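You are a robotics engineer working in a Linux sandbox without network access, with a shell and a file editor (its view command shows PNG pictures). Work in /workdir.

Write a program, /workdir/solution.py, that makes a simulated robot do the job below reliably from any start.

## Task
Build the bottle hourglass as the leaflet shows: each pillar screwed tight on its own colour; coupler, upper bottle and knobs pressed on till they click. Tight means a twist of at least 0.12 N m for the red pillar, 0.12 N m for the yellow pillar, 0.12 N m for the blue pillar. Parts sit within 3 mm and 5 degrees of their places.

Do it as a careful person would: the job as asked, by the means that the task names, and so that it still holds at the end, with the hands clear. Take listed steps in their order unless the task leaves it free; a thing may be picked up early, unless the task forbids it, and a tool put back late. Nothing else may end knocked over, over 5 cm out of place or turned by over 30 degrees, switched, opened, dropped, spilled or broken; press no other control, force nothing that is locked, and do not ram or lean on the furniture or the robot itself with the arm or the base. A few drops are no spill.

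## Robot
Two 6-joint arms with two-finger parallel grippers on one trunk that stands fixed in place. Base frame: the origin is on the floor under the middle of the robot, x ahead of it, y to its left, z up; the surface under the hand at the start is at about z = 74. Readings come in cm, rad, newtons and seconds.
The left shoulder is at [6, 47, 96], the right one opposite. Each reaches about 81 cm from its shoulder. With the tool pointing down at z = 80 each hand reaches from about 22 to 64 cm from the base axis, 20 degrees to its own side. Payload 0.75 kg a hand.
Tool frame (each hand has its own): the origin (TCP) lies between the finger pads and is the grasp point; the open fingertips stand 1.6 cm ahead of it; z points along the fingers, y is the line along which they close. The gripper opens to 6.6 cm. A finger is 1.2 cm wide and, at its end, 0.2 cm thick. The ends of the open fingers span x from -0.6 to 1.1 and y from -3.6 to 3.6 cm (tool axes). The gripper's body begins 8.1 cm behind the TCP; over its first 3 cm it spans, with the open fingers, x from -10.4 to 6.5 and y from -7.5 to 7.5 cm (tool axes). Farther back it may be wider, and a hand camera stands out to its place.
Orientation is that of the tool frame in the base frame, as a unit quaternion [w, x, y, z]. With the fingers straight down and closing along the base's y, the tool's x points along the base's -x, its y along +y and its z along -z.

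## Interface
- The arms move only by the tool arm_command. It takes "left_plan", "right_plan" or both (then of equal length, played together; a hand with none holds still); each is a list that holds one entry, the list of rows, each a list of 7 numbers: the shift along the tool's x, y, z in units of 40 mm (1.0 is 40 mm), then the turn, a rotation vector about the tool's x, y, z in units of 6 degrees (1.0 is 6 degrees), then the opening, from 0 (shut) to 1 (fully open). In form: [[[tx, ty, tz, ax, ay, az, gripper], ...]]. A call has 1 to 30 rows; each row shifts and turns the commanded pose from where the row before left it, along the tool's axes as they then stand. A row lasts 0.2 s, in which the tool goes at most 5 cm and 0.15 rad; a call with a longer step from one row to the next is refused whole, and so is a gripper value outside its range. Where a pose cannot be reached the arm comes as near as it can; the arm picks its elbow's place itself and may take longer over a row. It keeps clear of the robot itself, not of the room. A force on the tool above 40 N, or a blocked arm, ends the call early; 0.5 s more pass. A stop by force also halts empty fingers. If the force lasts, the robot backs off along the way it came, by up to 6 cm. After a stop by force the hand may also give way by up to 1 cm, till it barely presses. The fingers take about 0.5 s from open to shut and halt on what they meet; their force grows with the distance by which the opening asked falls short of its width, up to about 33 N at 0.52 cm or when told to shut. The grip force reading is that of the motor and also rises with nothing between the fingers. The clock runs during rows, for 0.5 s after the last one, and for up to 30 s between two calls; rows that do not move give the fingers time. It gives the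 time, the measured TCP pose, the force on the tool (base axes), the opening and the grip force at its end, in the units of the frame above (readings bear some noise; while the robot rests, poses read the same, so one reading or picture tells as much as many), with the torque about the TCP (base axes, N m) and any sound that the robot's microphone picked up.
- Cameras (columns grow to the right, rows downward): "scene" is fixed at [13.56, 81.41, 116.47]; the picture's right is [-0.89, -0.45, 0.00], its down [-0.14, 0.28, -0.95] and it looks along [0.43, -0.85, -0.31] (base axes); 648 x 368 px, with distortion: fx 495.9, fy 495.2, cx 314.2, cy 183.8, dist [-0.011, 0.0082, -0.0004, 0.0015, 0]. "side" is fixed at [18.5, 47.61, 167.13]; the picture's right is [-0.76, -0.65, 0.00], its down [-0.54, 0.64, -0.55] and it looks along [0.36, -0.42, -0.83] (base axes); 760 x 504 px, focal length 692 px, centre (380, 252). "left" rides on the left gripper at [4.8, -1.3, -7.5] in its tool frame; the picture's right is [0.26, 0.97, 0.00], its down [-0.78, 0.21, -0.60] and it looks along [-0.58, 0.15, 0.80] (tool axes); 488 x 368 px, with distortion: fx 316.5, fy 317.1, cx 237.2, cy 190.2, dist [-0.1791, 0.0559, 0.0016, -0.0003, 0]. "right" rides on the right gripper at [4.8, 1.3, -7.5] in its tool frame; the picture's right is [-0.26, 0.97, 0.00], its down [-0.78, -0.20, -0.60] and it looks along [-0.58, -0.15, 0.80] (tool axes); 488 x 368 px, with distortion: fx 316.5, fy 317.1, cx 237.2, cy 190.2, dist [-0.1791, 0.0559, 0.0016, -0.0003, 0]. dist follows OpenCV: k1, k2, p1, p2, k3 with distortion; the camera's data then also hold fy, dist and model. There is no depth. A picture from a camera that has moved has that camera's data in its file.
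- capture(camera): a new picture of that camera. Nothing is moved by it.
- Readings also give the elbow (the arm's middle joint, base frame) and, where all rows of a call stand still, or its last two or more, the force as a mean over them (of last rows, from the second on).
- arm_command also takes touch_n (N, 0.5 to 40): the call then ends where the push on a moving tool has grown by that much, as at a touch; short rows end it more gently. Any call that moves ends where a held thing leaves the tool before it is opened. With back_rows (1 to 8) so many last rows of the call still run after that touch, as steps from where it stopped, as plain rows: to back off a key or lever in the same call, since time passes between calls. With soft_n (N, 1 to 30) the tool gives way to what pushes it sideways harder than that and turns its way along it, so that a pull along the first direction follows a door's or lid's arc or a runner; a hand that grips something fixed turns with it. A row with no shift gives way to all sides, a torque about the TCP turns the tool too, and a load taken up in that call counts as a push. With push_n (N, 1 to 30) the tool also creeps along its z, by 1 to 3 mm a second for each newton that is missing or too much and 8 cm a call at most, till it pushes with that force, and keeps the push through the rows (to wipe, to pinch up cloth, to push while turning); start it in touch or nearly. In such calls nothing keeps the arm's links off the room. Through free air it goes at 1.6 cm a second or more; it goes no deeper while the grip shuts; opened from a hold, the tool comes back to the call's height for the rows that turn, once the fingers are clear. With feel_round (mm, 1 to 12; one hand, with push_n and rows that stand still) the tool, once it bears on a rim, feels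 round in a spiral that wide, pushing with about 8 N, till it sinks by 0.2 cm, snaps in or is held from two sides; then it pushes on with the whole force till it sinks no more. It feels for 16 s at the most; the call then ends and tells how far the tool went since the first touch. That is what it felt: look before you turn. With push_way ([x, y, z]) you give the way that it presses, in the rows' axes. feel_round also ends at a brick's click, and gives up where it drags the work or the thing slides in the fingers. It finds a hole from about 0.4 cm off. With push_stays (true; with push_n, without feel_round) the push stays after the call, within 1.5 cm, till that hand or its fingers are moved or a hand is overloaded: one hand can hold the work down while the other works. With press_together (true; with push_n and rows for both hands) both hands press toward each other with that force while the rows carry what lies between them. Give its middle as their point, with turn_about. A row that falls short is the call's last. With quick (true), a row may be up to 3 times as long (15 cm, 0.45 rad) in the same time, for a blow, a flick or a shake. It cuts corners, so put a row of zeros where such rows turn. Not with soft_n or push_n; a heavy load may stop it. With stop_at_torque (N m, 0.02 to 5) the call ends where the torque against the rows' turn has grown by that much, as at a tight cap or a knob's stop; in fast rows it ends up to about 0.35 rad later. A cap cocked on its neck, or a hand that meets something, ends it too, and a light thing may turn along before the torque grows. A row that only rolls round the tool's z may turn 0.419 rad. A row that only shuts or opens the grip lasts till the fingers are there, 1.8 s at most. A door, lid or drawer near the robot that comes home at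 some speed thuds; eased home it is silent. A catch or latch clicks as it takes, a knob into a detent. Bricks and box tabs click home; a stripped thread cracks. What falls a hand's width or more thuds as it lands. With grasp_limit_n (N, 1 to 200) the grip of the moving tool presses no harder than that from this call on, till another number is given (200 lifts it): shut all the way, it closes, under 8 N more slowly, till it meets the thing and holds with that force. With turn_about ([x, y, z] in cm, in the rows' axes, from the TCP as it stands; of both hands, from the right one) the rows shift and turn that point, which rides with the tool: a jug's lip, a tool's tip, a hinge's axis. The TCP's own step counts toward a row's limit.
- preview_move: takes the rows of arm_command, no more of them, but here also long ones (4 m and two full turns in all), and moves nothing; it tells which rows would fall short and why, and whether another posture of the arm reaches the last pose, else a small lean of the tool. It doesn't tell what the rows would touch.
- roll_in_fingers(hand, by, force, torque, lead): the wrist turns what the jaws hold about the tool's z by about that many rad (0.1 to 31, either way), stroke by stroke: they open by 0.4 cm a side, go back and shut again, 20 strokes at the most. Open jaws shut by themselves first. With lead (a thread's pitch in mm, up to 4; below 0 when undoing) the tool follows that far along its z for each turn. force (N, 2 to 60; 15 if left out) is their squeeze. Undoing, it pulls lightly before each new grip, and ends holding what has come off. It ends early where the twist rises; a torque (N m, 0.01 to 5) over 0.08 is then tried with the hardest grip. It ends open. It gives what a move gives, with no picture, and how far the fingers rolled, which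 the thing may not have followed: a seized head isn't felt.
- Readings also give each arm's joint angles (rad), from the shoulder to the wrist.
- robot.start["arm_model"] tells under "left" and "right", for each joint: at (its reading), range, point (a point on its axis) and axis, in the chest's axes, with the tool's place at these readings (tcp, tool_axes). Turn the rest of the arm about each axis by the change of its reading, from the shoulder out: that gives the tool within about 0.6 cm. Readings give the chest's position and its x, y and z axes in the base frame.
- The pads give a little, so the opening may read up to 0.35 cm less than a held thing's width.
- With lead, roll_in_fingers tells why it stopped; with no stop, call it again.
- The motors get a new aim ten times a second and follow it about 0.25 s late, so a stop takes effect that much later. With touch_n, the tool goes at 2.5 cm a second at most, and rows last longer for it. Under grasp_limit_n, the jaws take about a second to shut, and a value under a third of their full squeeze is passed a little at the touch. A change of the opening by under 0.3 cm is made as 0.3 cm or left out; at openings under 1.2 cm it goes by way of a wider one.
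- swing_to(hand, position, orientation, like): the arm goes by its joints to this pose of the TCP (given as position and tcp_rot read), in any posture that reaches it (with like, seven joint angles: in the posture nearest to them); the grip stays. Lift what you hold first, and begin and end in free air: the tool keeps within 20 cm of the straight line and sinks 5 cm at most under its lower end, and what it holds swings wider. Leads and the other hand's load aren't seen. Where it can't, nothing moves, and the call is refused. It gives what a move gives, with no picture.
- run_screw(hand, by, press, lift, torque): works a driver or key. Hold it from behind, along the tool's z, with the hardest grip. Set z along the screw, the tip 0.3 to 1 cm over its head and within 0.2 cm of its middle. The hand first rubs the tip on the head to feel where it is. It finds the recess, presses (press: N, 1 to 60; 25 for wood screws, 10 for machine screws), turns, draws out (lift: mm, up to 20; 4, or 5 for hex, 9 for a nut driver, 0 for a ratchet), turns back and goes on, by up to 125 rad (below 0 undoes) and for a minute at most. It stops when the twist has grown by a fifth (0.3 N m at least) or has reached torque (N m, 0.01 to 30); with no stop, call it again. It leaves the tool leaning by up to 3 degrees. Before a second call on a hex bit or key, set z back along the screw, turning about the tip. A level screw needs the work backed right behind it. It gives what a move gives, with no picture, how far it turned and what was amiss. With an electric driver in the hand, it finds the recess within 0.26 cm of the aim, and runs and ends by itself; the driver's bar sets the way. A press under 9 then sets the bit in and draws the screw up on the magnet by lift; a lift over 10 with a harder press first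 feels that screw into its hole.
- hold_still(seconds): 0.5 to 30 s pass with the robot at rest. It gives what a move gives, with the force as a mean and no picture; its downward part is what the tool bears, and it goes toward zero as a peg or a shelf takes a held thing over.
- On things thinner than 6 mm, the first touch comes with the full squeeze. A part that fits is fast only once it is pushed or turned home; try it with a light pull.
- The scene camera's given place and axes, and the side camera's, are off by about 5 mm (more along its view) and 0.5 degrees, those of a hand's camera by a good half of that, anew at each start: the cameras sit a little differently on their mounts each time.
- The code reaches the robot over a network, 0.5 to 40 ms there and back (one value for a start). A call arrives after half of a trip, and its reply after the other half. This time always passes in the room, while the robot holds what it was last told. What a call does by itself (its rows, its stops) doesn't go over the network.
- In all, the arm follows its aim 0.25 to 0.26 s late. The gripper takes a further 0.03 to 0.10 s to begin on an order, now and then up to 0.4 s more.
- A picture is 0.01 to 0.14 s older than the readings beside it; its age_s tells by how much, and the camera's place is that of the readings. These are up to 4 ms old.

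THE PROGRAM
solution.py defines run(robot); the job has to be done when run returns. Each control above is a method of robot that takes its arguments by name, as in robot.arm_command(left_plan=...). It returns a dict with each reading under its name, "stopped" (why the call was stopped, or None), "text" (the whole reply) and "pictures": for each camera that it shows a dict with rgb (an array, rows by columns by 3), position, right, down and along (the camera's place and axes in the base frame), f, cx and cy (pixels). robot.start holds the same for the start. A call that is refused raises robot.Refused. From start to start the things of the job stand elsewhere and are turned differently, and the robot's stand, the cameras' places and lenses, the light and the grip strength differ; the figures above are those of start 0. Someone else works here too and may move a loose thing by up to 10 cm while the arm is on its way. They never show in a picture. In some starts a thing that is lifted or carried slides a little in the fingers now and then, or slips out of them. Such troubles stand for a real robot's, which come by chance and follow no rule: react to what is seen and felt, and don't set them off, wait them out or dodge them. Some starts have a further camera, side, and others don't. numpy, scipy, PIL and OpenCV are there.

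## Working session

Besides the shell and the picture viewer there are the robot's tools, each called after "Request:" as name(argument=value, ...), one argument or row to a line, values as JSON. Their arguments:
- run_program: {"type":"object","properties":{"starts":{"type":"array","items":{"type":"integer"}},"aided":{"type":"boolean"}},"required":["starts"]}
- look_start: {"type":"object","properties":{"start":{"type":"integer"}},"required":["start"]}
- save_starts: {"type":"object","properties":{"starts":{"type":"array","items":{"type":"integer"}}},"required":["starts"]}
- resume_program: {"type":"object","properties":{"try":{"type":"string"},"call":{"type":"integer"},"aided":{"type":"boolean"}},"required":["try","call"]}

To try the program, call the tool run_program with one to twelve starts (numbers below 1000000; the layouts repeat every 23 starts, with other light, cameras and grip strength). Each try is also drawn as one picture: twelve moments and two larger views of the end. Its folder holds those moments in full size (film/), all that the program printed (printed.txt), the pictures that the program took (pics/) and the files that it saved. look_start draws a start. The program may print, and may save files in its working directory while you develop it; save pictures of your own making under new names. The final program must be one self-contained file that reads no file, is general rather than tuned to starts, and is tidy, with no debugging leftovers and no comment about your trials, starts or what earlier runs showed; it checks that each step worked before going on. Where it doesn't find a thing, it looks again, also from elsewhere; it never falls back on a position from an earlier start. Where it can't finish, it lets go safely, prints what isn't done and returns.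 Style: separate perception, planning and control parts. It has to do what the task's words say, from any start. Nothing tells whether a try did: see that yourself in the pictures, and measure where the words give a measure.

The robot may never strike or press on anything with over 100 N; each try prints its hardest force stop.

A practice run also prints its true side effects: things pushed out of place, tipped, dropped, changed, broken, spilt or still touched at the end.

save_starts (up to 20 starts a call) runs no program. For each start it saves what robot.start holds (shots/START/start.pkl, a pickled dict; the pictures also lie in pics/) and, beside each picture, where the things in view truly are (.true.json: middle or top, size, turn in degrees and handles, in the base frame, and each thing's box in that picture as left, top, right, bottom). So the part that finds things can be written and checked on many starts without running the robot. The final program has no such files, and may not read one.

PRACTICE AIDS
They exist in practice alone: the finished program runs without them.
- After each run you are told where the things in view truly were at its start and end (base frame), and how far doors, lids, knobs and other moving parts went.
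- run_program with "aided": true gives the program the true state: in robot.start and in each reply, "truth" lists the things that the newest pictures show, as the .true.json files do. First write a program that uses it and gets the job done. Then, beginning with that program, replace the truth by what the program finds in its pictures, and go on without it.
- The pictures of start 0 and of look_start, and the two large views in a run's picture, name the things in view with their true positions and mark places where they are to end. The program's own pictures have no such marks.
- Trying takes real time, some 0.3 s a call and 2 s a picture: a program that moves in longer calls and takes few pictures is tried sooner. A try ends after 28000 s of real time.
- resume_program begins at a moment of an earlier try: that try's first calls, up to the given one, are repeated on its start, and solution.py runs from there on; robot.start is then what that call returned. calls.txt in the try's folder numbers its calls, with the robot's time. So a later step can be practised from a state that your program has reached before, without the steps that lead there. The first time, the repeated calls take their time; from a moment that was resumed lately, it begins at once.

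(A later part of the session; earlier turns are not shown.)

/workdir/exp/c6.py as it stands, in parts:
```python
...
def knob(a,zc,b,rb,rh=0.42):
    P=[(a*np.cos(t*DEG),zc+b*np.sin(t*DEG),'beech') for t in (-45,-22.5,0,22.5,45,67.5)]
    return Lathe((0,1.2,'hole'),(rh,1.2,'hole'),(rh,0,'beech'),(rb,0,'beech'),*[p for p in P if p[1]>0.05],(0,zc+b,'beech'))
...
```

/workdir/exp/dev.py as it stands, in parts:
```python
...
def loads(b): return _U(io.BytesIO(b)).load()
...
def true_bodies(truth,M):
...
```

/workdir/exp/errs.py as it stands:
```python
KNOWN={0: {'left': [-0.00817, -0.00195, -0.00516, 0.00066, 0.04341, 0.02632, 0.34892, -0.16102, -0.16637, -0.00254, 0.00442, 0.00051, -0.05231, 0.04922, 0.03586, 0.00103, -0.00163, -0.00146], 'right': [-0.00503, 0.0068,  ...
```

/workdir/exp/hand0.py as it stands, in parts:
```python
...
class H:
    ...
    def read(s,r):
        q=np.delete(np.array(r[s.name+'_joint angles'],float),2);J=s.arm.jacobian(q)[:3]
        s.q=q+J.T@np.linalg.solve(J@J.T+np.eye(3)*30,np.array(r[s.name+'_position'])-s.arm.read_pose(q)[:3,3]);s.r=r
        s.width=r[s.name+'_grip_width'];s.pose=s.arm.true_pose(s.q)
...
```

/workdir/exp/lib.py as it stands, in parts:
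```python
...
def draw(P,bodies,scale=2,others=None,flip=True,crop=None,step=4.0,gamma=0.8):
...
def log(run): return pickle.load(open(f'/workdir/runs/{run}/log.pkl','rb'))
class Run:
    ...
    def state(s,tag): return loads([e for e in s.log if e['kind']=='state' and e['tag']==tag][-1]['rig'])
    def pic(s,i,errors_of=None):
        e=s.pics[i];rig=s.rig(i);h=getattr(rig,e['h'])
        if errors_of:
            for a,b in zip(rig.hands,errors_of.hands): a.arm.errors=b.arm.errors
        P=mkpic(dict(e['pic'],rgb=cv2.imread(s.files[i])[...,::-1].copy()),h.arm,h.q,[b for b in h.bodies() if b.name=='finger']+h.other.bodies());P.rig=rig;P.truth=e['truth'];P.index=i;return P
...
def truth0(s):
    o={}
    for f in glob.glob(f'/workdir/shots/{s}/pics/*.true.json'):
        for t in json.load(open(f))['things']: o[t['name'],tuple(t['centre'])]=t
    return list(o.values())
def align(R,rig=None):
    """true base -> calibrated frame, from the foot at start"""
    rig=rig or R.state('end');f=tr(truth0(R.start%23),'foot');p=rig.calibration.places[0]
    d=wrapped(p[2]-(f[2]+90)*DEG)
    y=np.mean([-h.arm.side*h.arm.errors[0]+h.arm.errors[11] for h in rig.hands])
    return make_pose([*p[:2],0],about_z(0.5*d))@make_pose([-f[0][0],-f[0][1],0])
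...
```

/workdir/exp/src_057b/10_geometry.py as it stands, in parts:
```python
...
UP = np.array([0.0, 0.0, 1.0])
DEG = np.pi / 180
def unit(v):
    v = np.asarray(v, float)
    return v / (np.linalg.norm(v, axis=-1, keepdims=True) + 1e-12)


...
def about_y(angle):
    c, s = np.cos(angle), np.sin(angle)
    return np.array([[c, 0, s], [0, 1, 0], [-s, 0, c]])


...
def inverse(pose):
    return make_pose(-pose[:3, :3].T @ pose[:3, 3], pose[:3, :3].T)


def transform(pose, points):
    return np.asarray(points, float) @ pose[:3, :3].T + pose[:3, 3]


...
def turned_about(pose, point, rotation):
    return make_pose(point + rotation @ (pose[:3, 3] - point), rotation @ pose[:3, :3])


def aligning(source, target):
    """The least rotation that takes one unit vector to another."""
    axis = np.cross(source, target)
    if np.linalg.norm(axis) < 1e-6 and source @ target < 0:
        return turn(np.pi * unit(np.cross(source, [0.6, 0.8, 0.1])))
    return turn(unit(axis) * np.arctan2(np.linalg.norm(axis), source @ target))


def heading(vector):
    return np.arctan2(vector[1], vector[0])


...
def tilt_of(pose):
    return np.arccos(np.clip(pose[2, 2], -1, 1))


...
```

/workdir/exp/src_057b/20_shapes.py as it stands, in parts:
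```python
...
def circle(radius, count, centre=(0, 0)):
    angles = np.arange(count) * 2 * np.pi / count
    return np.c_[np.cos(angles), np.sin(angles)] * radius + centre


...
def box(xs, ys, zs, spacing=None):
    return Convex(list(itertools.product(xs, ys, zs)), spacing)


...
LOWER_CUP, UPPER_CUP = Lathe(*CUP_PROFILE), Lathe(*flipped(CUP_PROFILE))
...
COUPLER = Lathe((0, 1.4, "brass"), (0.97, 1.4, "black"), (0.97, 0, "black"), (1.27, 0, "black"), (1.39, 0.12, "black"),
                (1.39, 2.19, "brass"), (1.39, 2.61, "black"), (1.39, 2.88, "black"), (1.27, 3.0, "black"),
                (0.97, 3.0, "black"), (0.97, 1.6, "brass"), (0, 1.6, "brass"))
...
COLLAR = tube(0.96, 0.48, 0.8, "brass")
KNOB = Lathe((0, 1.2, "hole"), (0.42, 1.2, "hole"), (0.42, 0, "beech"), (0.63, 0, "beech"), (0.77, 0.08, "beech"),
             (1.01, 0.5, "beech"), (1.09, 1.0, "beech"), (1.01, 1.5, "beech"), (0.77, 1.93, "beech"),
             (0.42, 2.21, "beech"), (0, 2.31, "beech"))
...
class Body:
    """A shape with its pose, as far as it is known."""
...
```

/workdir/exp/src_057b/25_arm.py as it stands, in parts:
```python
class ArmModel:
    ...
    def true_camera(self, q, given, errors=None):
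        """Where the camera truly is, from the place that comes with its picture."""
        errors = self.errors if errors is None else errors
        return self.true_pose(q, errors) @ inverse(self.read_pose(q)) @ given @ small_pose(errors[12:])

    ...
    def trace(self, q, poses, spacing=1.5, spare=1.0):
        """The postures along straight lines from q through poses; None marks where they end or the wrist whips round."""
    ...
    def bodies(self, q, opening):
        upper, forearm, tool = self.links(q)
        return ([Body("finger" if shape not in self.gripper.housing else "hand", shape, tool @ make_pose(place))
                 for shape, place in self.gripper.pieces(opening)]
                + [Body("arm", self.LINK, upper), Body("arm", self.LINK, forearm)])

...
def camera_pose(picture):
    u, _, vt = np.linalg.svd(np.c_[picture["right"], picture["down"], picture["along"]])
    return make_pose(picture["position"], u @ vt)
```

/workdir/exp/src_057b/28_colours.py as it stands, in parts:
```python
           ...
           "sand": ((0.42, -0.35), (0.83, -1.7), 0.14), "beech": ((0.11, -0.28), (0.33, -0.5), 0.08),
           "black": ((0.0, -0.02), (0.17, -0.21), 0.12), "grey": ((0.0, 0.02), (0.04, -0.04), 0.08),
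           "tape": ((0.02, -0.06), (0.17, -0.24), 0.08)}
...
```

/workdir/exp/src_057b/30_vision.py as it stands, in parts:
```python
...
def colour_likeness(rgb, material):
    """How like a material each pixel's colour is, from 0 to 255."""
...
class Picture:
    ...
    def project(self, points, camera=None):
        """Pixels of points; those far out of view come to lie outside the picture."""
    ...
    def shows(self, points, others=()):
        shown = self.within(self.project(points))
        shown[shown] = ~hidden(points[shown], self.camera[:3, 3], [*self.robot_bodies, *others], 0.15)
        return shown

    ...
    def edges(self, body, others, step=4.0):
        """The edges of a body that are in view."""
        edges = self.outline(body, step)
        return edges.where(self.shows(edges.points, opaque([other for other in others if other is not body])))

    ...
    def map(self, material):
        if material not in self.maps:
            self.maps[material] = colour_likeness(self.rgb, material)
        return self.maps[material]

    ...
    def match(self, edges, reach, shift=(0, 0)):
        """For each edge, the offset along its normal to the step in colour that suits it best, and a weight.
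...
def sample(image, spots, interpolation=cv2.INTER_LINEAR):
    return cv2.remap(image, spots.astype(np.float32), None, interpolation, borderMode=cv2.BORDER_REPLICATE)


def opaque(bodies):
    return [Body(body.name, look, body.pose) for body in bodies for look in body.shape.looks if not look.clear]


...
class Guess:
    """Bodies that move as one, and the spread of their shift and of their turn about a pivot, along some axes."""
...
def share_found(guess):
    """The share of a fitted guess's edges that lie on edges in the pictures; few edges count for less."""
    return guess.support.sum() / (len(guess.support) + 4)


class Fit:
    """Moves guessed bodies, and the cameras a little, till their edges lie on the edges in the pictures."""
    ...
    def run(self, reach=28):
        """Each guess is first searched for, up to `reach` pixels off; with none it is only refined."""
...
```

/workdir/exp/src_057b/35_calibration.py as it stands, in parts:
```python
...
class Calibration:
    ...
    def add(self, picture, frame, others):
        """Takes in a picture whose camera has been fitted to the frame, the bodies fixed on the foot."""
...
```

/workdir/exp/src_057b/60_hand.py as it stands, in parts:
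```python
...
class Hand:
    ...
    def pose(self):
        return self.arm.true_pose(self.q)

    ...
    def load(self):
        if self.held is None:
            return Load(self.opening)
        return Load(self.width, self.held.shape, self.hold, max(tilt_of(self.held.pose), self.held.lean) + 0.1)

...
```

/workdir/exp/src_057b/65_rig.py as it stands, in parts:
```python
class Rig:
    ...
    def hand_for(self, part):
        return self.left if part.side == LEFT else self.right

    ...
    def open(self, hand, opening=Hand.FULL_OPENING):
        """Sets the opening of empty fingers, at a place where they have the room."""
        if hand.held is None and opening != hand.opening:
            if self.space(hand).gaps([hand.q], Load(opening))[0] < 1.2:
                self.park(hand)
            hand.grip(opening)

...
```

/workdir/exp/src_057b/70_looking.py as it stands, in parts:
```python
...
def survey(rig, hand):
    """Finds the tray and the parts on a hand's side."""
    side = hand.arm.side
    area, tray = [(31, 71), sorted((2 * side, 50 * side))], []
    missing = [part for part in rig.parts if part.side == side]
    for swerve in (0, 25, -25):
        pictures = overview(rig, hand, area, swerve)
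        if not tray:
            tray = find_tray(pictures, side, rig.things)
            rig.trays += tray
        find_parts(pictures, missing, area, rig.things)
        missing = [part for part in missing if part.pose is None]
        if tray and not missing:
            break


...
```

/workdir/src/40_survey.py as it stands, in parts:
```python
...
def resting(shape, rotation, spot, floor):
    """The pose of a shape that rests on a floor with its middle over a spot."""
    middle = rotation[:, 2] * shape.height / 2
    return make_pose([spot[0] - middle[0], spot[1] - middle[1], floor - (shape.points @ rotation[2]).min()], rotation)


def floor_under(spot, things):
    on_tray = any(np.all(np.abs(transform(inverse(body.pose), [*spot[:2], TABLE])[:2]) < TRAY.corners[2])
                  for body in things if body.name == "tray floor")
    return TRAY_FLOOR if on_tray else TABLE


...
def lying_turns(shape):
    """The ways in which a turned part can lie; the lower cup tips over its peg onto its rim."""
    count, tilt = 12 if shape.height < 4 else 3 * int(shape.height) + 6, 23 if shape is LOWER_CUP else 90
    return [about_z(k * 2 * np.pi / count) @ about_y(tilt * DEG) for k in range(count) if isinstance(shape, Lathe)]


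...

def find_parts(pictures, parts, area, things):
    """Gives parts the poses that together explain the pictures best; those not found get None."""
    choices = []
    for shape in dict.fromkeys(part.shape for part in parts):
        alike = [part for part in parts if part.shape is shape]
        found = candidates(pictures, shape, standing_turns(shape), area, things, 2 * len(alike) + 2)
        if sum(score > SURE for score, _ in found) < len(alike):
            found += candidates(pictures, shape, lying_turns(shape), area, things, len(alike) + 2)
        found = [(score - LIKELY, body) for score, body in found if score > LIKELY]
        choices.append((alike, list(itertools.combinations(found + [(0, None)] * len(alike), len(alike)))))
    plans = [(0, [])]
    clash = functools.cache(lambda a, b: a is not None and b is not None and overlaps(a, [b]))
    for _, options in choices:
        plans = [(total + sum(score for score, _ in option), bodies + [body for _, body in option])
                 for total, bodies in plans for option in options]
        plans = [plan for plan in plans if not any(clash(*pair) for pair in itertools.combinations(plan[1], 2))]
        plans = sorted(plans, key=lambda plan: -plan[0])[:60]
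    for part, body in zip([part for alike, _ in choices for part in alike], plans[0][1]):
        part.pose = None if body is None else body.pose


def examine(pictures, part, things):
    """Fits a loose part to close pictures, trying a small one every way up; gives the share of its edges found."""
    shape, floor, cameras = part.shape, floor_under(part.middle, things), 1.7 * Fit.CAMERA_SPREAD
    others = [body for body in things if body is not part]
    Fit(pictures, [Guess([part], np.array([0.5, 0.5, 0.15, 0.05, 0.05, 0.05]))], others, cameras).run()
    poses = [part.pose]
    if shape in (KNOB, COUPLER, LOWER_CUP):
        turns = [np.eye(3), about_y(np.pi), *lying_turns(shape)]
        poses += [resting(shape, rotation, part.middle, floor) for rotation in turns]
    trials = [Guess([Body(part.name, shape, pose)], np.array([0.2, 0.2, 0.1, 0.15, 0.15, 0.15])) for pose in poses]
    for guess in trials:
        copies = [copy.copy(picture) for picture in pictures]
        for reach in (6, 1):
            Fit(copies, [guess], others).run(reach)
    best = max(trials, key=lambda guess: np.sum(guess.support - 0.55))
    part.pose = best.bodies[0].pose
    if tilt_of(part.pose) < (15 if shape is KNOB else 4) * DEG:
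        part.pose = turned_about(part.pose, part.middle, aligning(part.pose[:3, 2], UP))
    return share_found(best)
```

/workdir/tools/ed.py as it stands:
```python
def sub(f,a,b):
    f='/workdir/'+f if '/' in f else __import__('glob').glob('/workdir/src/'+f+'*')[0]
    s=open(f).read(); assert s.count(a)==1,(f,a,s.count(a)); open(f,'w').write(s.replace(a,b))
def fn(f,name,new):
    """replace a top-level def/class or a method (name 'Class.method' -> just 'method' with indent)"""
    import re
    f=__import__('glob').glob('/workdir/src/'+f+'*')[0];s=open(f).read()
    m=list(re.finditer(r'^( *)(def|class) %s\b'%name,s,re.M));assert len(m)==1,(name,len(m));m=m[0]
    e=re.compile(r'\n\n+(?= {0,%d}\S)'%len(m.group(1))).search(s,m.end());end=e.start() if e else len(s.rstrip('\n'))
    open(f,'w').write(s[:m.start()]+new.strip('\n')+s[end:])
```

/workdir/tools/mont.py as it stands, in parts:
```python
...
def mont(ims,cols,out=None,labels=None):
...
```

```bash
cd /workdir && cat src/25_arm.py | sed -n 1,60p; cat tools/part.py; for s in 3 5 8 14 16 17; do python - <<EOF
exec(open('/workdir/exp/lib.py').read())
print($s,[(t['tilt'],t['yaw'],t['centre']) for t in truth0($s) if 'knob' in t['name'] and t['tilt']>3])
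EOF
done
```

```text
class ArmModel:
    """Kinematics of one arm, as its motors read it and as it truly stands.

    The true hand differs from the reading by an offset in each joint and a slight lean of the
    shoulder; the camera sits a little off its given place. These errors are calibrated.
    """

    ERROR_SPREAD = np.r_[np.array([1.2, 0.7, 0.7, 3, 3, 3]) * DEG,
                         [0.15] * 3, [0.3 * DEG] * 3, [0.3] * 3, [0.3 * DEG] * 3]
    ELBOW_STRAIGHT = 0.28
    LINK = box((-4, 4), (-4, 4), (-3, 32))

    def __init__(self, name, start):
        model = start["arm_model"][name]
        real = [0, 1, 3, 4, 5, 6]
        points, at = np.array(model["point"]), np.array(model["at"])
        self.name = name
        self.side = 1 if name == "left" else -1
        self.shoulder = points[1] + start["chest position"]
        self.limits = np.array(model["range"])[real].T
        self.upper = np.linalg.norm(points[3] - points[1])
        self.fore = np.linalg.norm(points[5] - points[3])
        self.hand = np.linalg.norm(model["tcp"] - points[5])
        outward = level(-self.side * at[0])
        self.crank = np.arctan2((points[3] - points[1]) @ outward, points[3][2] - points[1][2]) - at[1]
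        self.mount = inverse(self.read_pose(at[real])) @ camera_pose(start["pictures"][name])
        self.errors = np.zeros(18)
        self.gripper = Gripper(self.side)

    def chain(self, q):
        """The joints' axes, the elbow, the wrist and the tool's pose."""
        waist = about_z(-self.side * q[0])
        elbow = self.shoulder + waist @ about_y(q[1] + self.crank)[:, 2] * self.upper
        forearm = waist @ about_y(q[1] + q[2])
        wrist = elbow + forearm[:, 2] * self.fore
        rolled = forearm @ about_z(-self.side * q[3])
        tool = rolled @ about_y(q[4]) @ about_z(-self.side * q[5])
        axes = np.array([-self.side * UP, waist[:, 1], waist[:, 1], -self.side * forearm[:, 2],
                         rolled[:, 1], -self.side * tool[:, 2]])
        return axes, elbow, wrist, make_pose(wrist + tool[:, 2] * self.hand, tool)

    def read_pose(self, q):
        return self.chain(q)[3]

    def jacobian(self, q):
        axes, elbow, wrist, tool = self.chain(q)
        pivots = np.array([self.shoulder, self.shoulder, elbow, wrist, wrist, wrist])
        return np.c_[np.cross(axes, tool[:3, 3] - pivots), axes].T

    def stand(self, errors):
        return make_pose(self.shoulder) @ small_pose(errors[6:12]) @ make_pose(-self.shoulder)

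    def true_pose(self, q, errors=None):
        errors = self.errors if errors is None else errors
        return self.stand(errors) @ self.read_pose(q + errors[:6])

    def true_mount(self, errors=None):
        return self.mount @ small_pose((self.errors if errors is None else errors)[12:])

# part.py RUN partindex t0 t1 [half] [n]: crops round a part (model as known after the next picture's fit)
exec(open('/workdir/exp/lib.py').read())
R=Run(sys.argv[1]);k=int(sys.argv[2]);a,b=map(float,sys.argv[3:5]);half=float(sys.argv[5]) if len(sys.argv)>5 else 2.5;n=int(sys.argv[6]) if len(sys.argv)>6 else 10
ims=[];L=[]
for i in [p['index'] for p in R.pics if a<=p['t']<=b][:n]:
    P=R.pic(i);c=P.rig.parts[k]
    if c.pose is None: continue
    ims.append(draw(P,[c],3,P.rig.things,crop=(c.middle,half,280)));L.append(f"{i} {R.pics[i]['h']} {R.pics[i]['t']} t{tilt_of(c.pose)/DEG:.0f}")
mont(ims,5,'/workdir/v/a.png',L)
3 [(99, 109.0, [34.4, 35.9, 75.0])]
5 [(120, 90.0, [34.0, 28.1, 75.1])]
8 [(81, -150.0, [61.0, 38.9, 75.0]), (99, 43.0, [66.8, 38.2, 75.0])]
14 [(99, 11.0, [42.5, 39.2, 75.0])]
16 [(120, 138.0, [63.4, 42.8, 75.1])]
17 [(81, -149.0, [61.2, 44.1, 75.0])]
```

```bash
cd /workdir && cat > exp/n3.py <<'EOF'
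# list close looks at loose parts -> /tmp/looks.pkl
exec(open('/workdir/exp/lib.py').read())
out=[]
for d in sorted(glob.glob('/workdir/runs/05[567]*')):
    R=Run(os.path.basename(d));t=[e for e in R.log if e['kind']=='state' and e['tag']=='calibrated'][0]['t'];G=[]
    for e in R.pics:
        if e['t']<t+0.1: continue
        rig=loads(e['rig']);h=getattr(rig,e['h'])
        if h.held is not None or h.opening<6.5 or h.other.held is not None: continue
        C=h.arm.true_camera(h.q,camera_pose(e['pic']))
        for k,p in enumerate(rig.parts):
            if p.pose is None or p in rig.frame or rig.hand_for(p) is not h: continue
            v=transform(inverse(C),p.middle);v2=v/v[2]
            if v[2]>0 and abs(np.hypot(*v2[:2])-np.tan(9*DEG))<0.035 and v[2]<28 and np.linalg.norm((p.middle-rig.foot.middle)[:2])>7 and abs(v2[0])<0.035:
                if G and G[-1][0]==k and G[-1][1][-1]==e['index']-1: G[-1][1].append(e['index'])
                else: G.append((k,[e['index']]))
    out+=[(R.name,k,I) for k,I in G]
pickle.dump(out,open('/workdir/exp/looks.pkl','wb'));print(len(out),[(r[-3:],k,I) for r,k,I in out if len(I)>2])
EOF
time python exp/n3.py
```

```text
333 [('118', 14, [252, 253, 254, 255, 256]), ('123', 12, [249, 250, 251, 252, 253]), ('123', 14, [282, 283, 284, 285, 286]), ('123', 14, [289, 290, 291, 292, 293]), ('235', 14, [239, 240, 241, 242]), ('246', 12, [213, 214, 215, 216, 217]), ('247', 14, [243, 244, 245, 246, 247])]
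real	3m40.679s
user	3m38.468s
sys	0m0.605s
```

```bash
cd /workdir && cat > /tmp/e2.py <<'EOF'
exec(open('/workdir/tools/ed.py').read())
sub('28','"grey": ((0.0, 0.02), (0.04, -0.04), 0.08)','"grey": ((-0.13, 0.11), (0.08, -0.08), 0.09)')
sub('25','''    shoulder; the camera sits a little off its given place. These errors are calibrated.
''','''    shoulder; the camera sits a little off its given place and has a colour cast. These errors are calibrated.
''')
sub('25','''    LINK = box((-4, 4), (-4, 4), (-3, 32))
''','''    LINK = box((-4, 4), (-4, 4), (-3, 32))
    cast = np.ones(3, np.float32)
''')
sub('30','colour_likeness(self.rgb, material)\n        return','colour_likeness(self.rgb / self.arm.cast, material)\n        return')
sub('40','def find_parts(','''def colour_cast(pictures, floor):
    """A camera's gains for red, green and blue, from the grey floor of a tray."""
    points = transform(floor.pose, floor.shape.points)
    colours = np.vstack([sample(picture.rgb, picture.project(points)[None])[0, picture.shows(points)] + 1 for picture in pictures])
    return np.median(colours / colours[:, 1:2], axis=0)


def find_parts(''')
sub('70','''            rig.trays += tray
''','''            rig.trays += tray
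            hand.arm.cast = colour_cast(pictures, tray[0]) if tray else hand.arm.cast
''')
sub('40','def examine(','''def hole_darkness(pictures, knob, axes, things):
    """For some directions of a knob's axis, how much the pictures show a dark spot where its hole would be."""
    total = np.zeros(len(axes))
    for picture in pictures:
        mouths = knob.middle - axes * KNOB.height / 2
        facing = np.sum(unit(mouths - picture.camera[:3, 3]) * axes, axis=1)
        seen = (facing > 0.35) & picture.shows(mouths, opaque(things))
        if seen.any():
            brightness = np.log(sample(cv2.blur(picture.rgb.sum(2), (3, 3)), picture.project(mouths)[None])[0] + 20)
            total += seen * facing * (np.median(brightness[seen]) - brightness - 0.45)
    return total


def examine(''')
EOF
python /tmp/e2.py; cat > exp/n4.py <<'EOF'
exec(open('/workdir/exp/lib.py').read())
L=pickle.load(open('/workdir/exp/looks.pkl','rb'));last=None
Z=np.linspace(-1,1,400);AX=np.c_[np.sqrt(1-Z*Z)[:,None]*np.c_[np.cos(np.arange(400)*2.4),np.sin(np.arange(400)*2.4)],Z]
for r,k,I in L:
    if k<12 or not (len(I)>2 or r[-3:] in('236','250','119')): continue
    if last!=r: R=Run(r);last=r;T=true_bodies(truth0(R.start%23),align(R,R.state('surveyed')))
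    for n in sorted({2,len(I)}):
        P=[R.pic(i) for i in I[:n]];rig=P[0].rig;p=rig.parts[k];o=[b for b in rig.things if b is not p]
        t=min([b for b in T if b.shape is KNOB],key=lambda b:np.linalg.norm(b.middle-p.middle))
        s=examine(P,p,rig.things);d=hole_darkness(P,p,AX,o);a=AX[d.argmax()]
        ang=lambda u:round(np.arccos(np.clip(u@t.pose[:3,2],-1,1))/DEG)
        print(r[-3:],k,n,'true tilt',round(tilt_of(t.pose)/DEG),'dist %.1f'%np.linalg.norm(t.middle-p.middle),'examine err',ang(p.pose[:3,2]),'%.2f'%s,'| hole err',ang(a),'dark %.2f'%d.max(),'at truth %.2f'%hole_darkness(P,p,t.pose[None,:3,2],o)[0])
EOF
time python exp/n4.py
```

```text
118 14 2 true tilt 99 dist 0.2 examine err 25 0.81 | hole err 18 dark 1.42 at truth -0.34
118 14 5 true tilt 99 dist 0.2 examine err 25 0.82 | hole err 18 dark 2.68 at truth -0.88
123 12 2 true tilt 81 dist 0.3 examine err 151 0.89 | hole err 128 dark 0.21 at truth 0.00
123 12 5 true tilt 81 dist 0.3 examine err 150 0.91 | hole err 148 dark 0.43 at truth 0.00
123 14 2 true tilt 99 dist 0.3 examine err 1 0.89 | hole err 9 dark 0.83 at truth -0.51
123 14 5 true tilt 99 dist 0.4 examine err 2 0.88 | hole err 9 dark 1.73 at truth -0.89
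123 14 2 true tilt 0 dist 11.5 examine err 84 0.92 | hole err 124 dark 1.44 at truth 0.00
123 14 5 true tilt 0 dist 11.3 examine err 100 0.85 | hole err 106 dark 2.76 at truth 0.00
235 14 2 true tilt 120 dist 0.4 examine err 178 0.94 | hole err 12 dark 0.96 at truth -0.70
235 14 4 true tilt 120 dist 0.3 examine err 177 0.89 | hole err 24 dark 1.81 at truth -0.96
246 12 2 true tilt 120 dist 0.4 examine err 96 0.75 | hole err 82 dark 0.94 at truth -0.60
246 12 5 true tilt 120 dist 0.4 examine err 75 0.70 | hole err 83 dark 1.78 at truth -1.29
247 14 2 true tilt 81 dist 0.4 examine err 138 0.74 | hole err 88 dark 0.10 at truth 0.00
247 14 5 true tilt 81 dist 0.6 examine err 150 0.88 | hole err 147 dark 0.46 at truth 0.00
250 12 2 true tilt 0 dist 0.5 examine err 0 0.90 | hole err 82 dark 0.12 at truth 0.00
250 13 2 true tilt 0 dist 0.4 examine err 0 0.88 | hole err 77 dark 0.11 at truth 0.00
250 14 2 true tilt 0 dist 0.3 examine err 0 0.93 | hole err 85 dark 0.21 at truth 0.00
real	1m4.325s
user	1m3.501s
sys	0m0.294s
```

```bash
cd /workdir && cat > exp/n4.py <<'EOF'
exec(open('/workdir/exp/lib.py').read())
L=pickle.load(open('/workdir/exp/looks.pkl','rb'));last=None;ims=[];lab=[]
Z=np.linspace(-1,1,400);AX=np.c_[np.sqrt(1-Z*Z)[:,None]*np.c_[np.cos(np.arange(400)*2.4),np.sin(np.arange(400)*2.4)],Z]
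for r,k,I in L:
    if k<12 or not len(I)>2: continue
    if last!=r: R=Run(r);last=r
    P=[R.pic(i) for i in I];rig=P[0].rig;p=rig.parts[k];o=[b for b in rig.things if b is not p]
    s=examine(P,p,rig.things);d=hole_darkness(P,p,AX,o);a=AX[d.argmax()]
    print(r[-3:],k,'examine tilt %.0f az %.0f %.2f'%(tilt_of(p.pose)/DEG,heading(p.pose[:3,2])/DEG,s),'| hole tilt %.0f az %.0f dark %.2f'%(np.arccos(a[2])/DEG,heading(a)/DEG,d.max()))
    for q in (P+P)[:5]:
        ims.append(draw(q,[],4,crop=(p.middle,1.6,150),gamma=0.8));lab.append('%s %d'%(r[-3:],q.index))
mont(ims,10,'/workdir/v/a.png',lab)
EOF
time python exp/n4.py
```

```text
118 14 examine tilt 99 az -7 0.82 | hole tilt 106 az 1 dark 2.68
123 12 examine tilt 82 az -84 0.91 | hole tilt 80 az -85 dark 0.43
123 14 examine tilt 100 az -46 0.88 | hole tilt 107 az -51 dark 1.73
123 14 examine tilt 100 az -2 0.85 | hole tilt 106 az 1 dark 2.76
235 14 examine tilt 63 az 180 0.89 | hole tilt 140 az -17 dark 1.81
246 12 examine tilt 65 az 101 0.70 | hole tilt 132 az -62 dark 1.78
247 14 examine tilt 82 az -83 0.88 | hole tilt 80 az -85 dark 0.46
real	0m39.156s
user	0m39.015s
sys	0m0.249s
```

View /workdir/v/a.png

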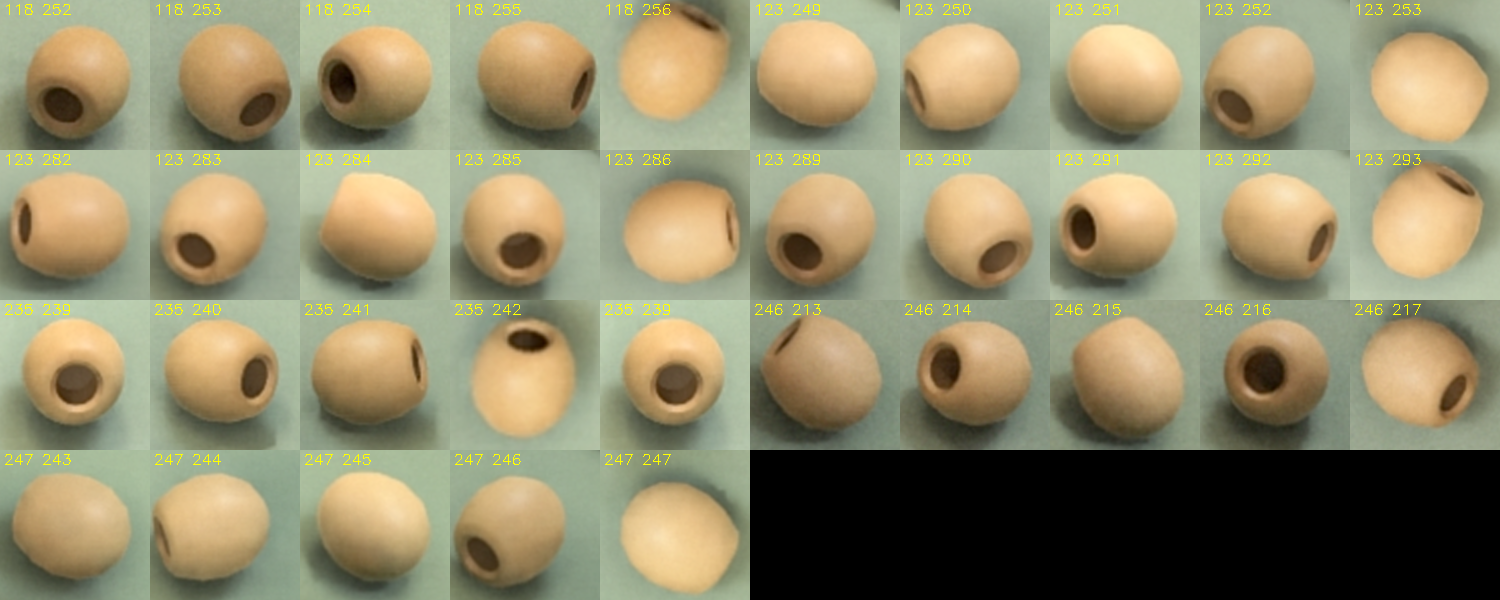

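```bash
cd /workdir && cat > /tmp/e3.py <<'EOF'
exec(open('/workdir/tools/ed.py').read())
fn('40','hole_darkness','''
def axis_by_hole(pictures, knob, things):
    """The direction of a knob's axis for which the pictures best show a dark spot at its hole."""
    axes = unit(np.random.default_rng(0).normal(size=(900, 3)))
    mouths, darkness = knob.middle - axes * KNOB.height / 2, np.zeros(len(axes))
    for picture in pictures:
        facing = np.sum(unit(mouths - picture.camera[:3, 3]) * axes, axis=1)
        seen = (facing > 0.35) & picture.shows(mouths, opaque(things))
        if seen.any():
            brightness = np.log(sample(cv2.blur(picture.rgb.sum(2), (3, 3)), picture.project(mouths)[None])[0] + 20)
            darkness += seen * facing * (np.median(brightness[seen]) - brightness - 0.45)
    return unit(np.exp(3 * darkness - 3 * darkness.max()) ** 4 @ axes)
'''.replace('np.exp(3 * darkness - 3 * darkness.max()) ** 4','np.exp(10 * (darkness - darkness.max()))'))
sub('40','''        turns = [np.eye(3), about_y(np.pi), *lying_turns(shape)]
        poses''','''        turns = [np.eye(3), about_y(np.pi), *lying_turns(shape)]
        if shape is KNOB:
            axis = axis_by_hole(pictures, part, others)
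            turns += [aligning(UP, unit(axis + rise * UP)) for rise in (0, 0.3, -0.3)]
        poses''')
EOF
python /tmp/e3.py; cat > exp/n4.py <<'EOF'
exec(open('/workdir/exp/lib.py').read())
L=pickle.load(open('/workdir/exp/looks.pkl','rb'));last=None
_max=max
def max(a,*b,**k):
    if not b and isinstance(a,list) and a and isinstance(a[0],Guess):
        global TOP;TOP=sorted([(round(float(k['key'](g))),round(tilt_of(g.bodies[0].pose)/DEG),round(heading(g.bodies[0].pose[:3,2])/DEG)) for g in a])[::-1];TOP=[TOP[0]]+[t for t in TOP if abs(t[1]-TOP[0][1])>8][:2]
    return _max(a,*b,**k)
for r,k,I in L:
    if k<12 or not (len(I)>2 or r[-3:] in('236','250','119')): continue
    if last!=r: R=Run(r);last=r
    for n in sorted({2,len(I)}):
        P=[R.pic(i) for i in I[:n]];rig=P[0].rig;p=rig.parts[k]
        s=examine(P,p,rig.things);print(r[-3:],k,n,'%.2f'%s,TOP)
EOF
time python exp/n4.py
```

```text
118 14 2 0.81 [(48, 99, -7), (47, 86, 175), (46, 86, 175)]
118 14 5 0.82 [(111, 99, -7), (96, 84, 175), (96, 84, 174)]
123 12 2 0.89 [(54, 82, -84), (43, 69, -94), (35, 61, 137)]
123 12 5 0.91 [(132, 82, -84), (72, 91, 101), (63, 65, 127)]
123 14 2 0.88 [(57, 100, -46), (44, 83, 135), (42, 83, 135)]
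123 14 5 0.88 [(128, 101, -46), (82, 83, 135), (79, 83, 135)]
123 14 2 0.92 [(55, 84, 178), (54, 100, -2), (53, 100, -2)]
123 14 5 0.85 [(135, 100, -2), (115, 83, 178), (115, 83, 178)]
235 14 2 0.86 [(56, 121, -1), (52, 62, -179), (51, 63, -179)]
235 14 4 0.86 [(103, 121, -1), (84, 63, 180), (83, 63, 180)]
246 12 2 0.86 [(55, 122, -74), (28, 55, 123), (26, 76, -113)]
246 12 5 0.86 [(123, 121, -75), (51, 65, 101), (50, 34, 137)]
247 14 2 0.74 [(33, 72, -91), (17, 95, -68), (16, 89, 101)]
247 14 5 0.89 [(134, 82, -83), (65, 94, 100), (46, 68, 124)]
250 12 2 0.90 [(52, 3, -30), (34, 177, 174), (26, 25, 153)]
250 13 2 0.88 [(49, 4, -39), (31, 176, 149), (28, 26, 161)]
250 14 2 0.93 [(46, 6, -14), (32, 174, 170), (27, 104, 173)]
real	1m15.547s
user	1m14.833s
sys	0m0.207s
```

```bash
cd /workdir && cat > /tmp/e4.py <<'EOF'
exec(open('/workdir/tools/ed.py').read())
sub('40','''    """The direction of a knob's axis for which the pictures best show a dark spot at its hole."""''','''    """The knob's axis for which the pictures best show a dark spot at its hole; it is the longer the darker that is."""''')
sub('40','''    return unit(np.exp(10 * (darkness - darkness.max())) @ axes)''','''    return unit(np.exp(10 * (darkness - darkness.max())) @ axes) * max(darkness.max(), 0.01)''')
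fn('40','examine','''
def examine(pictures, part, things):
    """Fits a loose part to close pictures, trying a small one every way up; gives the share of its edges found."""
    shape, floor, cameras = part.shape, floor_under(part.middle, things), 1.7 * Fit.CAMERA_SPREAD
    others = [body for body in things if body is not part]
    Fit(pictures, [Guess([part], np.array([0.5, 0.5, 0.15, 0.05, 0.05, 0.05]))], others, cameras).run()
    turns, axis = [np.eye(3), about_y(np.pi), *lying_turns(shape)] * (shape in (KNOB, COUPLER, LOWER_CUP)), np.zeros(3)
    if shape is KNOB:
        axis = axis_by_hole(pictures, part, others)
        turns += [aligning(UP, unit(unit(axis) + rise * UP)) for rise in (0, 0.3, -0.3)]
    poses = [part.pose] + [resting(shape, rotation, part.middle, floor) for rotation in turns]
    trials = [Guess([Body(part.name, shape, pose)], np.array([0.2, 0.2, 0.1, 0.15, 0.15, 0.15])) for pose in poses]
    for guess in trials:
        copies = [copy.copy(picture) for picture in pictures]
        for reach in (6, 1):
            Fit(copies, [guess], others).run(reach)
    best = max(trials, key=lambda guess: np.sum(guess.support - 0.55) + 10 * axis @ guess.bodies[0].pose[:3, 2])
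    part.pose = best.bodies[0].pose
    if tilt_of(part.pose) < (15 if shape is KNOB else 4) * DEG:
        part.pose = turned_about(part.pose, part.middle, aligning(part.pose[:3, 2], UP))
    return share_found(best)
''')
EOF
python /tmp/e4.py; python exp/n4.py | cut -c1-70; cat > exp/n5.py <<'EOF'
# rival check: collar vs knob at close looks
exec(open('/workdir/exp/lib.py').read())
L=pickle.load(open('/workdir/exp/looks.pkl','rb'));last=None
for r,k,I in L:
    if k<9 or r[-3:] not in('236','250','119','246','136','105'): continue
    if last!=r: R=Run(r);last=r;T=true_bodies(truth0(R.start%23),align(R,R.state('surveyed')));print('\n',r[-3:],end=' ')
    o=[]
    for sh in (COLLAR,KNOB):
        P=[R.pic(i) for i in I[:2]];rig=P[0].rig;p=rig.parts[k];t=min(T,key=lambda b:np.linalg.norm(b.middle-p.middle))
        b=Body('',sh,resting(sh,np.eye(3),p.middle,floor_under(p.middle,rig.things)))
        o.append('%.2f'%examine(P,b,[x for x in rig.things if x is not p]))
    print(k,t.name[:6],*o,end=' | ')
EOF
python exp/n5.py
```

```text
118 14 2 0.81 [(64, 99, -7), (31, 86, 175), (30, 86, 175)]
118 14 5 0.82 [(140, 99, -7), (68, 84, 175), (67, 84, 174)]
123 12 2 0.89 [(54, 82, -84), (43, 69, -94), (36, 61, 137)]
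123 12 5 0.91 [(137, 82, -84), (67, 91, 101), (60, 65, 127)]
123 14 2 0.88 [(67, 100, -46), (41, 73, -70), (34, 83, 135)]
123 14 5 0.88 [(146, 101, -46), (65, 83, 135), (62, 83, 135)]
123 14 2 0.85 [(69, 100, -2), (40, 84, 178), (40, 84, 178)]
123 14 5 0.85 [(163, 100, -2), (87, 83, 178), (87, 83, 178)]
235 14 2 0.86 [(67, 121, -1), (44, 112, -2), (41, 62, -179)]
235 14 4 0.86 [(120, 121, -1), (77, 109, 5), (67, 63, 180)]
246 12 2 0.86 [(64, 122, -74), (29, 76, -113), (26, 82, -101)]
246 12 5 0.86 [(142, 121, -75), (51, 103, -69), (49, 73, -90)]
247 14 2 0.74 [(33, 72, -91), (16, 95, -68), (16, 89, 101)]
247 14 5 0.89 [(139, 82, -83), (60, 94, 100), (42, 68, 124)]
250 12 2 0.90 [(53, 3, -30), (33, 177, 174), (28, 25, 153)]
250 13 2 0.88 [(49, 4, -39), (30, 176, 149), (29, 26, 161)]
250 14 2 0.93 [(48, 6, -14), (30, 174, 170), (27, 104, 173)]

 119 9 brass  0.79 0.29 | 9 brass  0.78 0.27 | 9 brass  0.79 0.27 | 9 brass  0.79 0.28 | 9 brass  0.80 0.28 | 9 brass  0.79 0.27 | 
 136 9 brass  0.78 0.22 | 9 brass  0.81 0.32 | 10 brass  0.78 0.28 | 11 brass  0.76 0.31 | 12 ball k 0.37 0.89 | 13 ball k 0.35 0.89 | 14 ball k 0.36 0.88 | 
 236 9 brass  0.76 0.27 | 10 ball k 0.31 0.92 | 10 ball k 0.26 0.62 | 10 ball k 0.37 0.95 | 10 ball k 0.32 0.35 | 10 ball k 0.36 0.92 | 10 ball k 0.37 0.73 | 
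 246 9 brass  0.80 0.22 | 13 ball k 0.44 0.79 | 10 brass  0.78 0.30 | 11 brass  0.80 0.30 | 12 ball k 0.36 0.86 | 
 250 9 brass  0.78 0.28 | 10 brass  0.76 0.26 | 11 brass  0.83 0.31 | 12 ball k 0.31 0.90 | 13 ball k 0.32 0.88 | 14 ball k 0.40 0.93 | 
```

```bash
cd /workdir && cat > exp/n6.py <<'EOF'
import os; os.environ['OMP_NUM_THREADS']='1'; os.environ['OPENBLAS_NUM_THREADS']='1'
exec(open('/workdir/exp/lib.py').read())
cv2.setNumThreads(1)
from multiprocessing import Pool
L=pickle.load(open('/workdir/exp/looks.pkl','rb'))
def job(run):
    R=Run(run);o=[];seen=set()
    for r,k,I in L:
        if r!=run or k in seen or len(I)<2: continue
        seen.add(k);P=[R.pic(i) for i in I[:2]];rig=P[0].rig;p=rig.parts[k]
        o.append((k,round(examine(P,p,rig.things),2),run[-3:]))
    return o
if __name__=='__main__':
    with Pool(2) as P: O=sum(P.map(job,sorted({r for r,_,_ in L})),[])
    for k in range(15):
        v=sorted((float(s),r) for kk,s,r in O if kk==k);print(k,len(v),v[:3],v[len(v)//2][0])
EOF
time python exp/n6.py
```

```text
0 23 [(0.78, '236'), (0.81, '103'), (0.81, '252')] 0.84
1 18 [(0.74, '236'), (0.77, '248'), (0.78, '119')] 0.82
2 22 [(0.72, '236'), (0.76, '248'), (0.78, '252')] 0.81
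3 20 [(0.25, '235'), (0.45, '252'), (0.51, '246')] 0.62
4 20 [(0.64, '236'), (0.7, '246'), (0.71, '107')] 0.75
5 20 [(0.29, '123'), (0.32, '118'), (0.67, '231')] 0.74
6 17 [(0.65, '246'), (0.67, '134'), (0.67, '237')] 0.73
7 17 [(0.14, '136'), (0.28, '247'), (0.51, '101')] 0.65
8 17 [(0.4, '236'), (0.87, '119'), (0.88, '246')] 0.89
9 17 [(0.76, '236'), (0.77, '250'), (0.78, '102')] 0.8
10 16 [(0.3, '236'), (0.75, '134'), (0.75, '235')] 0.79
11 14 [(0.74, '102'), (0.74, '252'), (0.75, '136')] 0.8
12 14 [(0.86, '246'), (0.87, '248'), (0.89, '123')] 0.91
13 14 [(0.85, '248'), (0.87, '247'), (0.87, '252')] 0.92
14 13 [(0.74, '247'), (0.81, '118'), (0.82, '248')] 0.88
real	2m42.299s
user	5m13.688s
sys	0m2.278s
```

```bash
cd /workdir && cat > exp/n7.py <<'EOF'
exec(open('/workdir/exp/lib.py').read())
L=pickle.load(open('/workdir/exp/looks.pkl','rb'));ims=[];lab=[]
for s,k in [('235',3),('252',3),('246',3),('123',5),('118',5),('136',7),('247',7),('101',7),('236',8)]:
    r,_,I=[l for l in L if l[0][-3:]==s and l[1]==k and len(l[2])>1][0];R=Run(r)
    P=[R.pic(i) for i in I[:2]];rig=P[0].rig;p=rig.parts[k];sc=examine(P,p,rig.things)
    for q in P: ims.append(draw(q,[p],3,rig.things,crop=(p.middle,p.shape.radius+2,240)));lab.append('%s/%d %d %.2f'%(s,k,q.index,sc))
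mont(ims,6,'/workdir/v/a.png',lab)
EOF
python exp/n7.py
```

```text
(no output)
```

View /workdir/v/a.png

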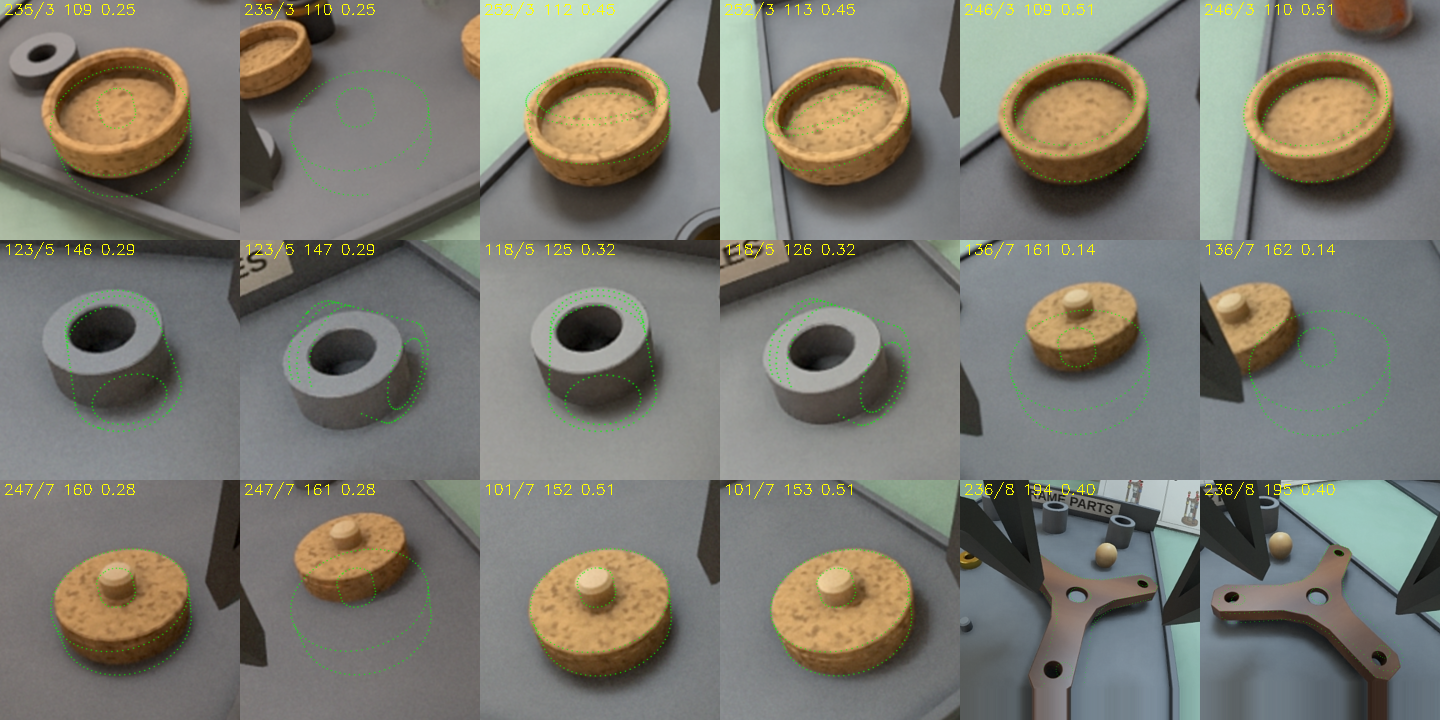

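```bash
cd /workdir && cat > exp/n8.py <<'EOF'
exec(open('/workdir/exp/lib.py').read())
L=pickle.load(open('/workdir/exp/looks.pkl','rb'));ims=[];lab=[]
for s,k in [('252',3),('246',3),('101',7),('237',7)]:
    r,_,I=[l for l in L if l[0][-3:]==s and l[1]==k and len(l[2])>1][0];R=Run(r)
    P=[R.pic(i) for i in I[:2]];rig=P[0].rig;p=rig.parts[k];g=Guess([p],np.array([0.5,0.5,0.15,0.05,0.05,0.05]))
    for reach in(28,2): Fit(P,[g],rig.things,1.7*Fit.CAMERA_SPREAD).run(reach)
    for q in P:
        e=q.edges(p,rig.things);off,w=q.match(e,2.0);px,n=q.trace(e);sc=5
        im=cv2.resize(q.raw[...,::-1],None,fx=sc,fy=sc,interpolation=cv2.INTER_CUBIC)
        for u,o,ww in zip(px,off,w):
            cv2.circle(im,tuple(np.round((u+0.5)*sc-0.5).astype(int).tolist()),3,(255,0,0) if ww<0.25 else (0,0,255) if abs(o)>0.9 else (0,255,0),-1)
        c=q.project(p.middle)*sc;im=cv2.getRectSubPix(im,(720,720),tuple(c.astype(float)))[::-1,::-1];ims.append(cv2.resize(im,(380,380),interpolation=cv2.INTER_AREA));lab.append('%s %.2f t%.0f'%(s,share_found(g),tilt_of(p.pose)/DEG))
mont(ims,4,'/workdir/v/a.png',lab)
EOF
python exp/n8.py
```

```text
(no output)
```

View /workdir/v/a.png

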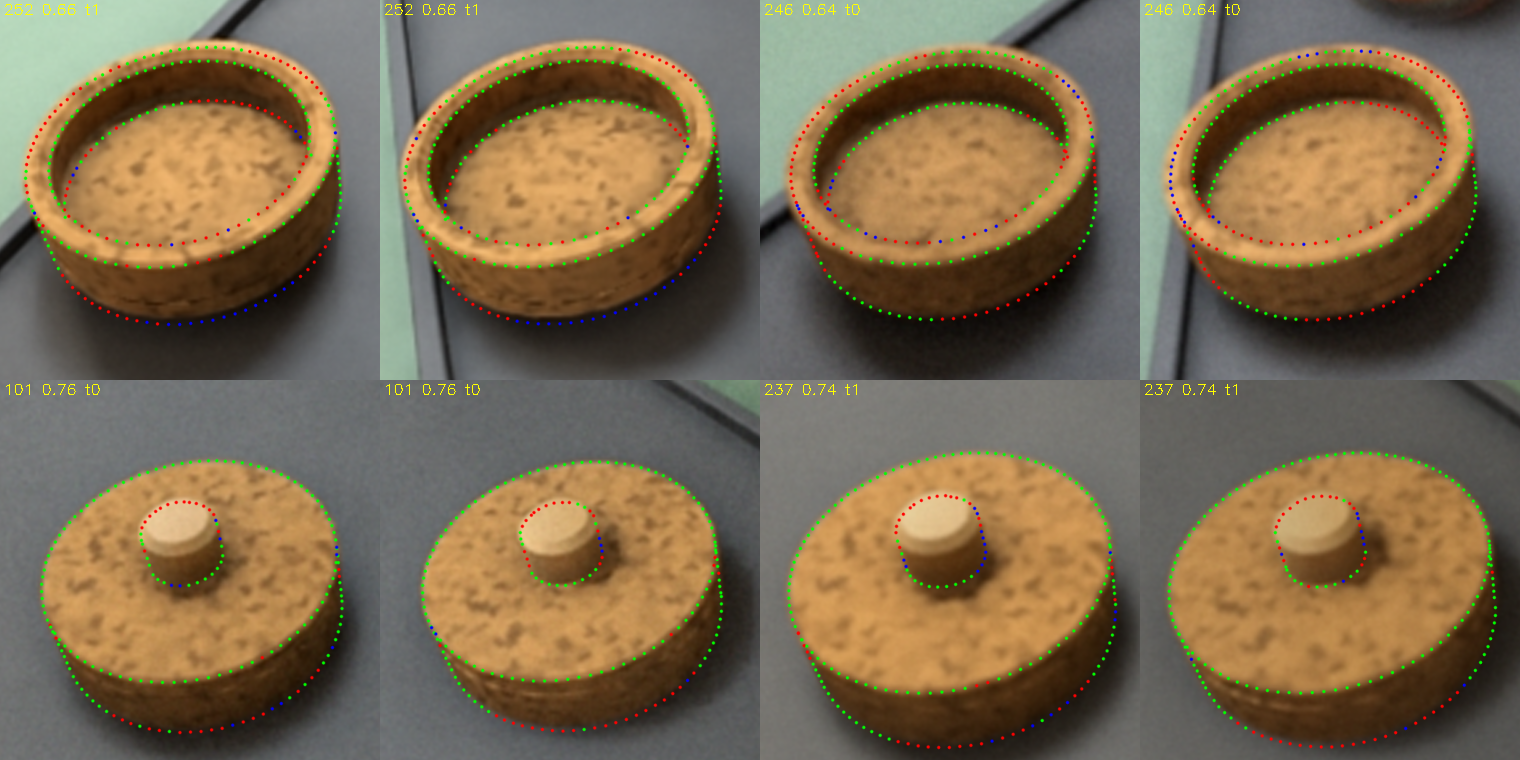

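```bash
cd /workdir && cat > exp/n9.py <<'EOF'
exec(open('/workdir/exp/lib.py').read())
L=pickle.load(open('/workdir/exp/looks.pkl','rb'))
_max=max
def max(a,*b,**k):
    if not b and isinstance(a,list) and a and isinstance(a[0],Guess):
        print([(len(g.support),round(float(share_found(g)),2),round(tilt_of(g.bodies[0].pose)/DEG)) for g in a])
    return _max(a,*b,**k)
for s,k in [('252',3),('101',7)]:
    r,_,I=[l for l in L if l[0][-3:]==s and l[1]==k and len(l[2])>1][0];R=Run(r)
    P=[R.pic(i) for i in I[:2]];rig=P[0].rig;p=rig.parts[k];examine(P,p,rig.things)
    P=[R.pic(i) for i in I[:2]];rig=P[0].rig;p=rig.parts[k];g=Guess([p],np.array([0.5,0.5,0.15,0.05,0.05,0.05]))
    for reach in(28,2,6,1,0): Fit(P,[g],rig.things,1.7*Fit.CAMERA_SPREAD).run(reach);print(reach,share_found(g),p.middle,tilt_of(p.pose)/DEG)
EOF
python exp/n9.py
```

```text
[(540, 0.26, 3), (542, 0.42, 4), (378, 0.4, 177), (529, 0.39, 21), (533, 0.45, 20), (534, 0.41, 19), (535, 0.36, 23), (543, 0.38, 23), (540, 0.38, 28), (546, 0.4, 22), (542, 0.39, 27), (547, 0.37, 29), (541, 0.4, 27), (544, 0.36, 20), (529, 0.4, 24)]
28 0.6616513938349632 [ 52.08 -19.29  75.7 ] 1.0324248216328429
2 0.6616069636795883 [ 52.08 -19.29  75.69] 1.066848973707991
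6 0.6650920680773739 [ 52.09 -19.29  75.69] 1.0683395509623776
1 0.6645065680687575 [ 52.08 -19.29  75.69] 1.0762416862339792
0 0.6614441554299058 [ 52.08 -19.29  75.69] 1.0542806177235742
[(362, 0.51, 0)]
28 0.7668801899835522 [ 47.1  -37.16  75.65] 0.46955265426981924
2 0.7647912320727975 [ 47.1  -37.16  75.65] 0.4650221625767029
6 0.7657139753771861 [ 47.1  -37.16  75.65] 0.4609713138119473
1 0.7634611672368832 [ 47.1  -37.16  75.65] 0.471846749214204
0 0.7658913562811289 [ 47.1  -37.16  75.65] 0.46705644622491455
```

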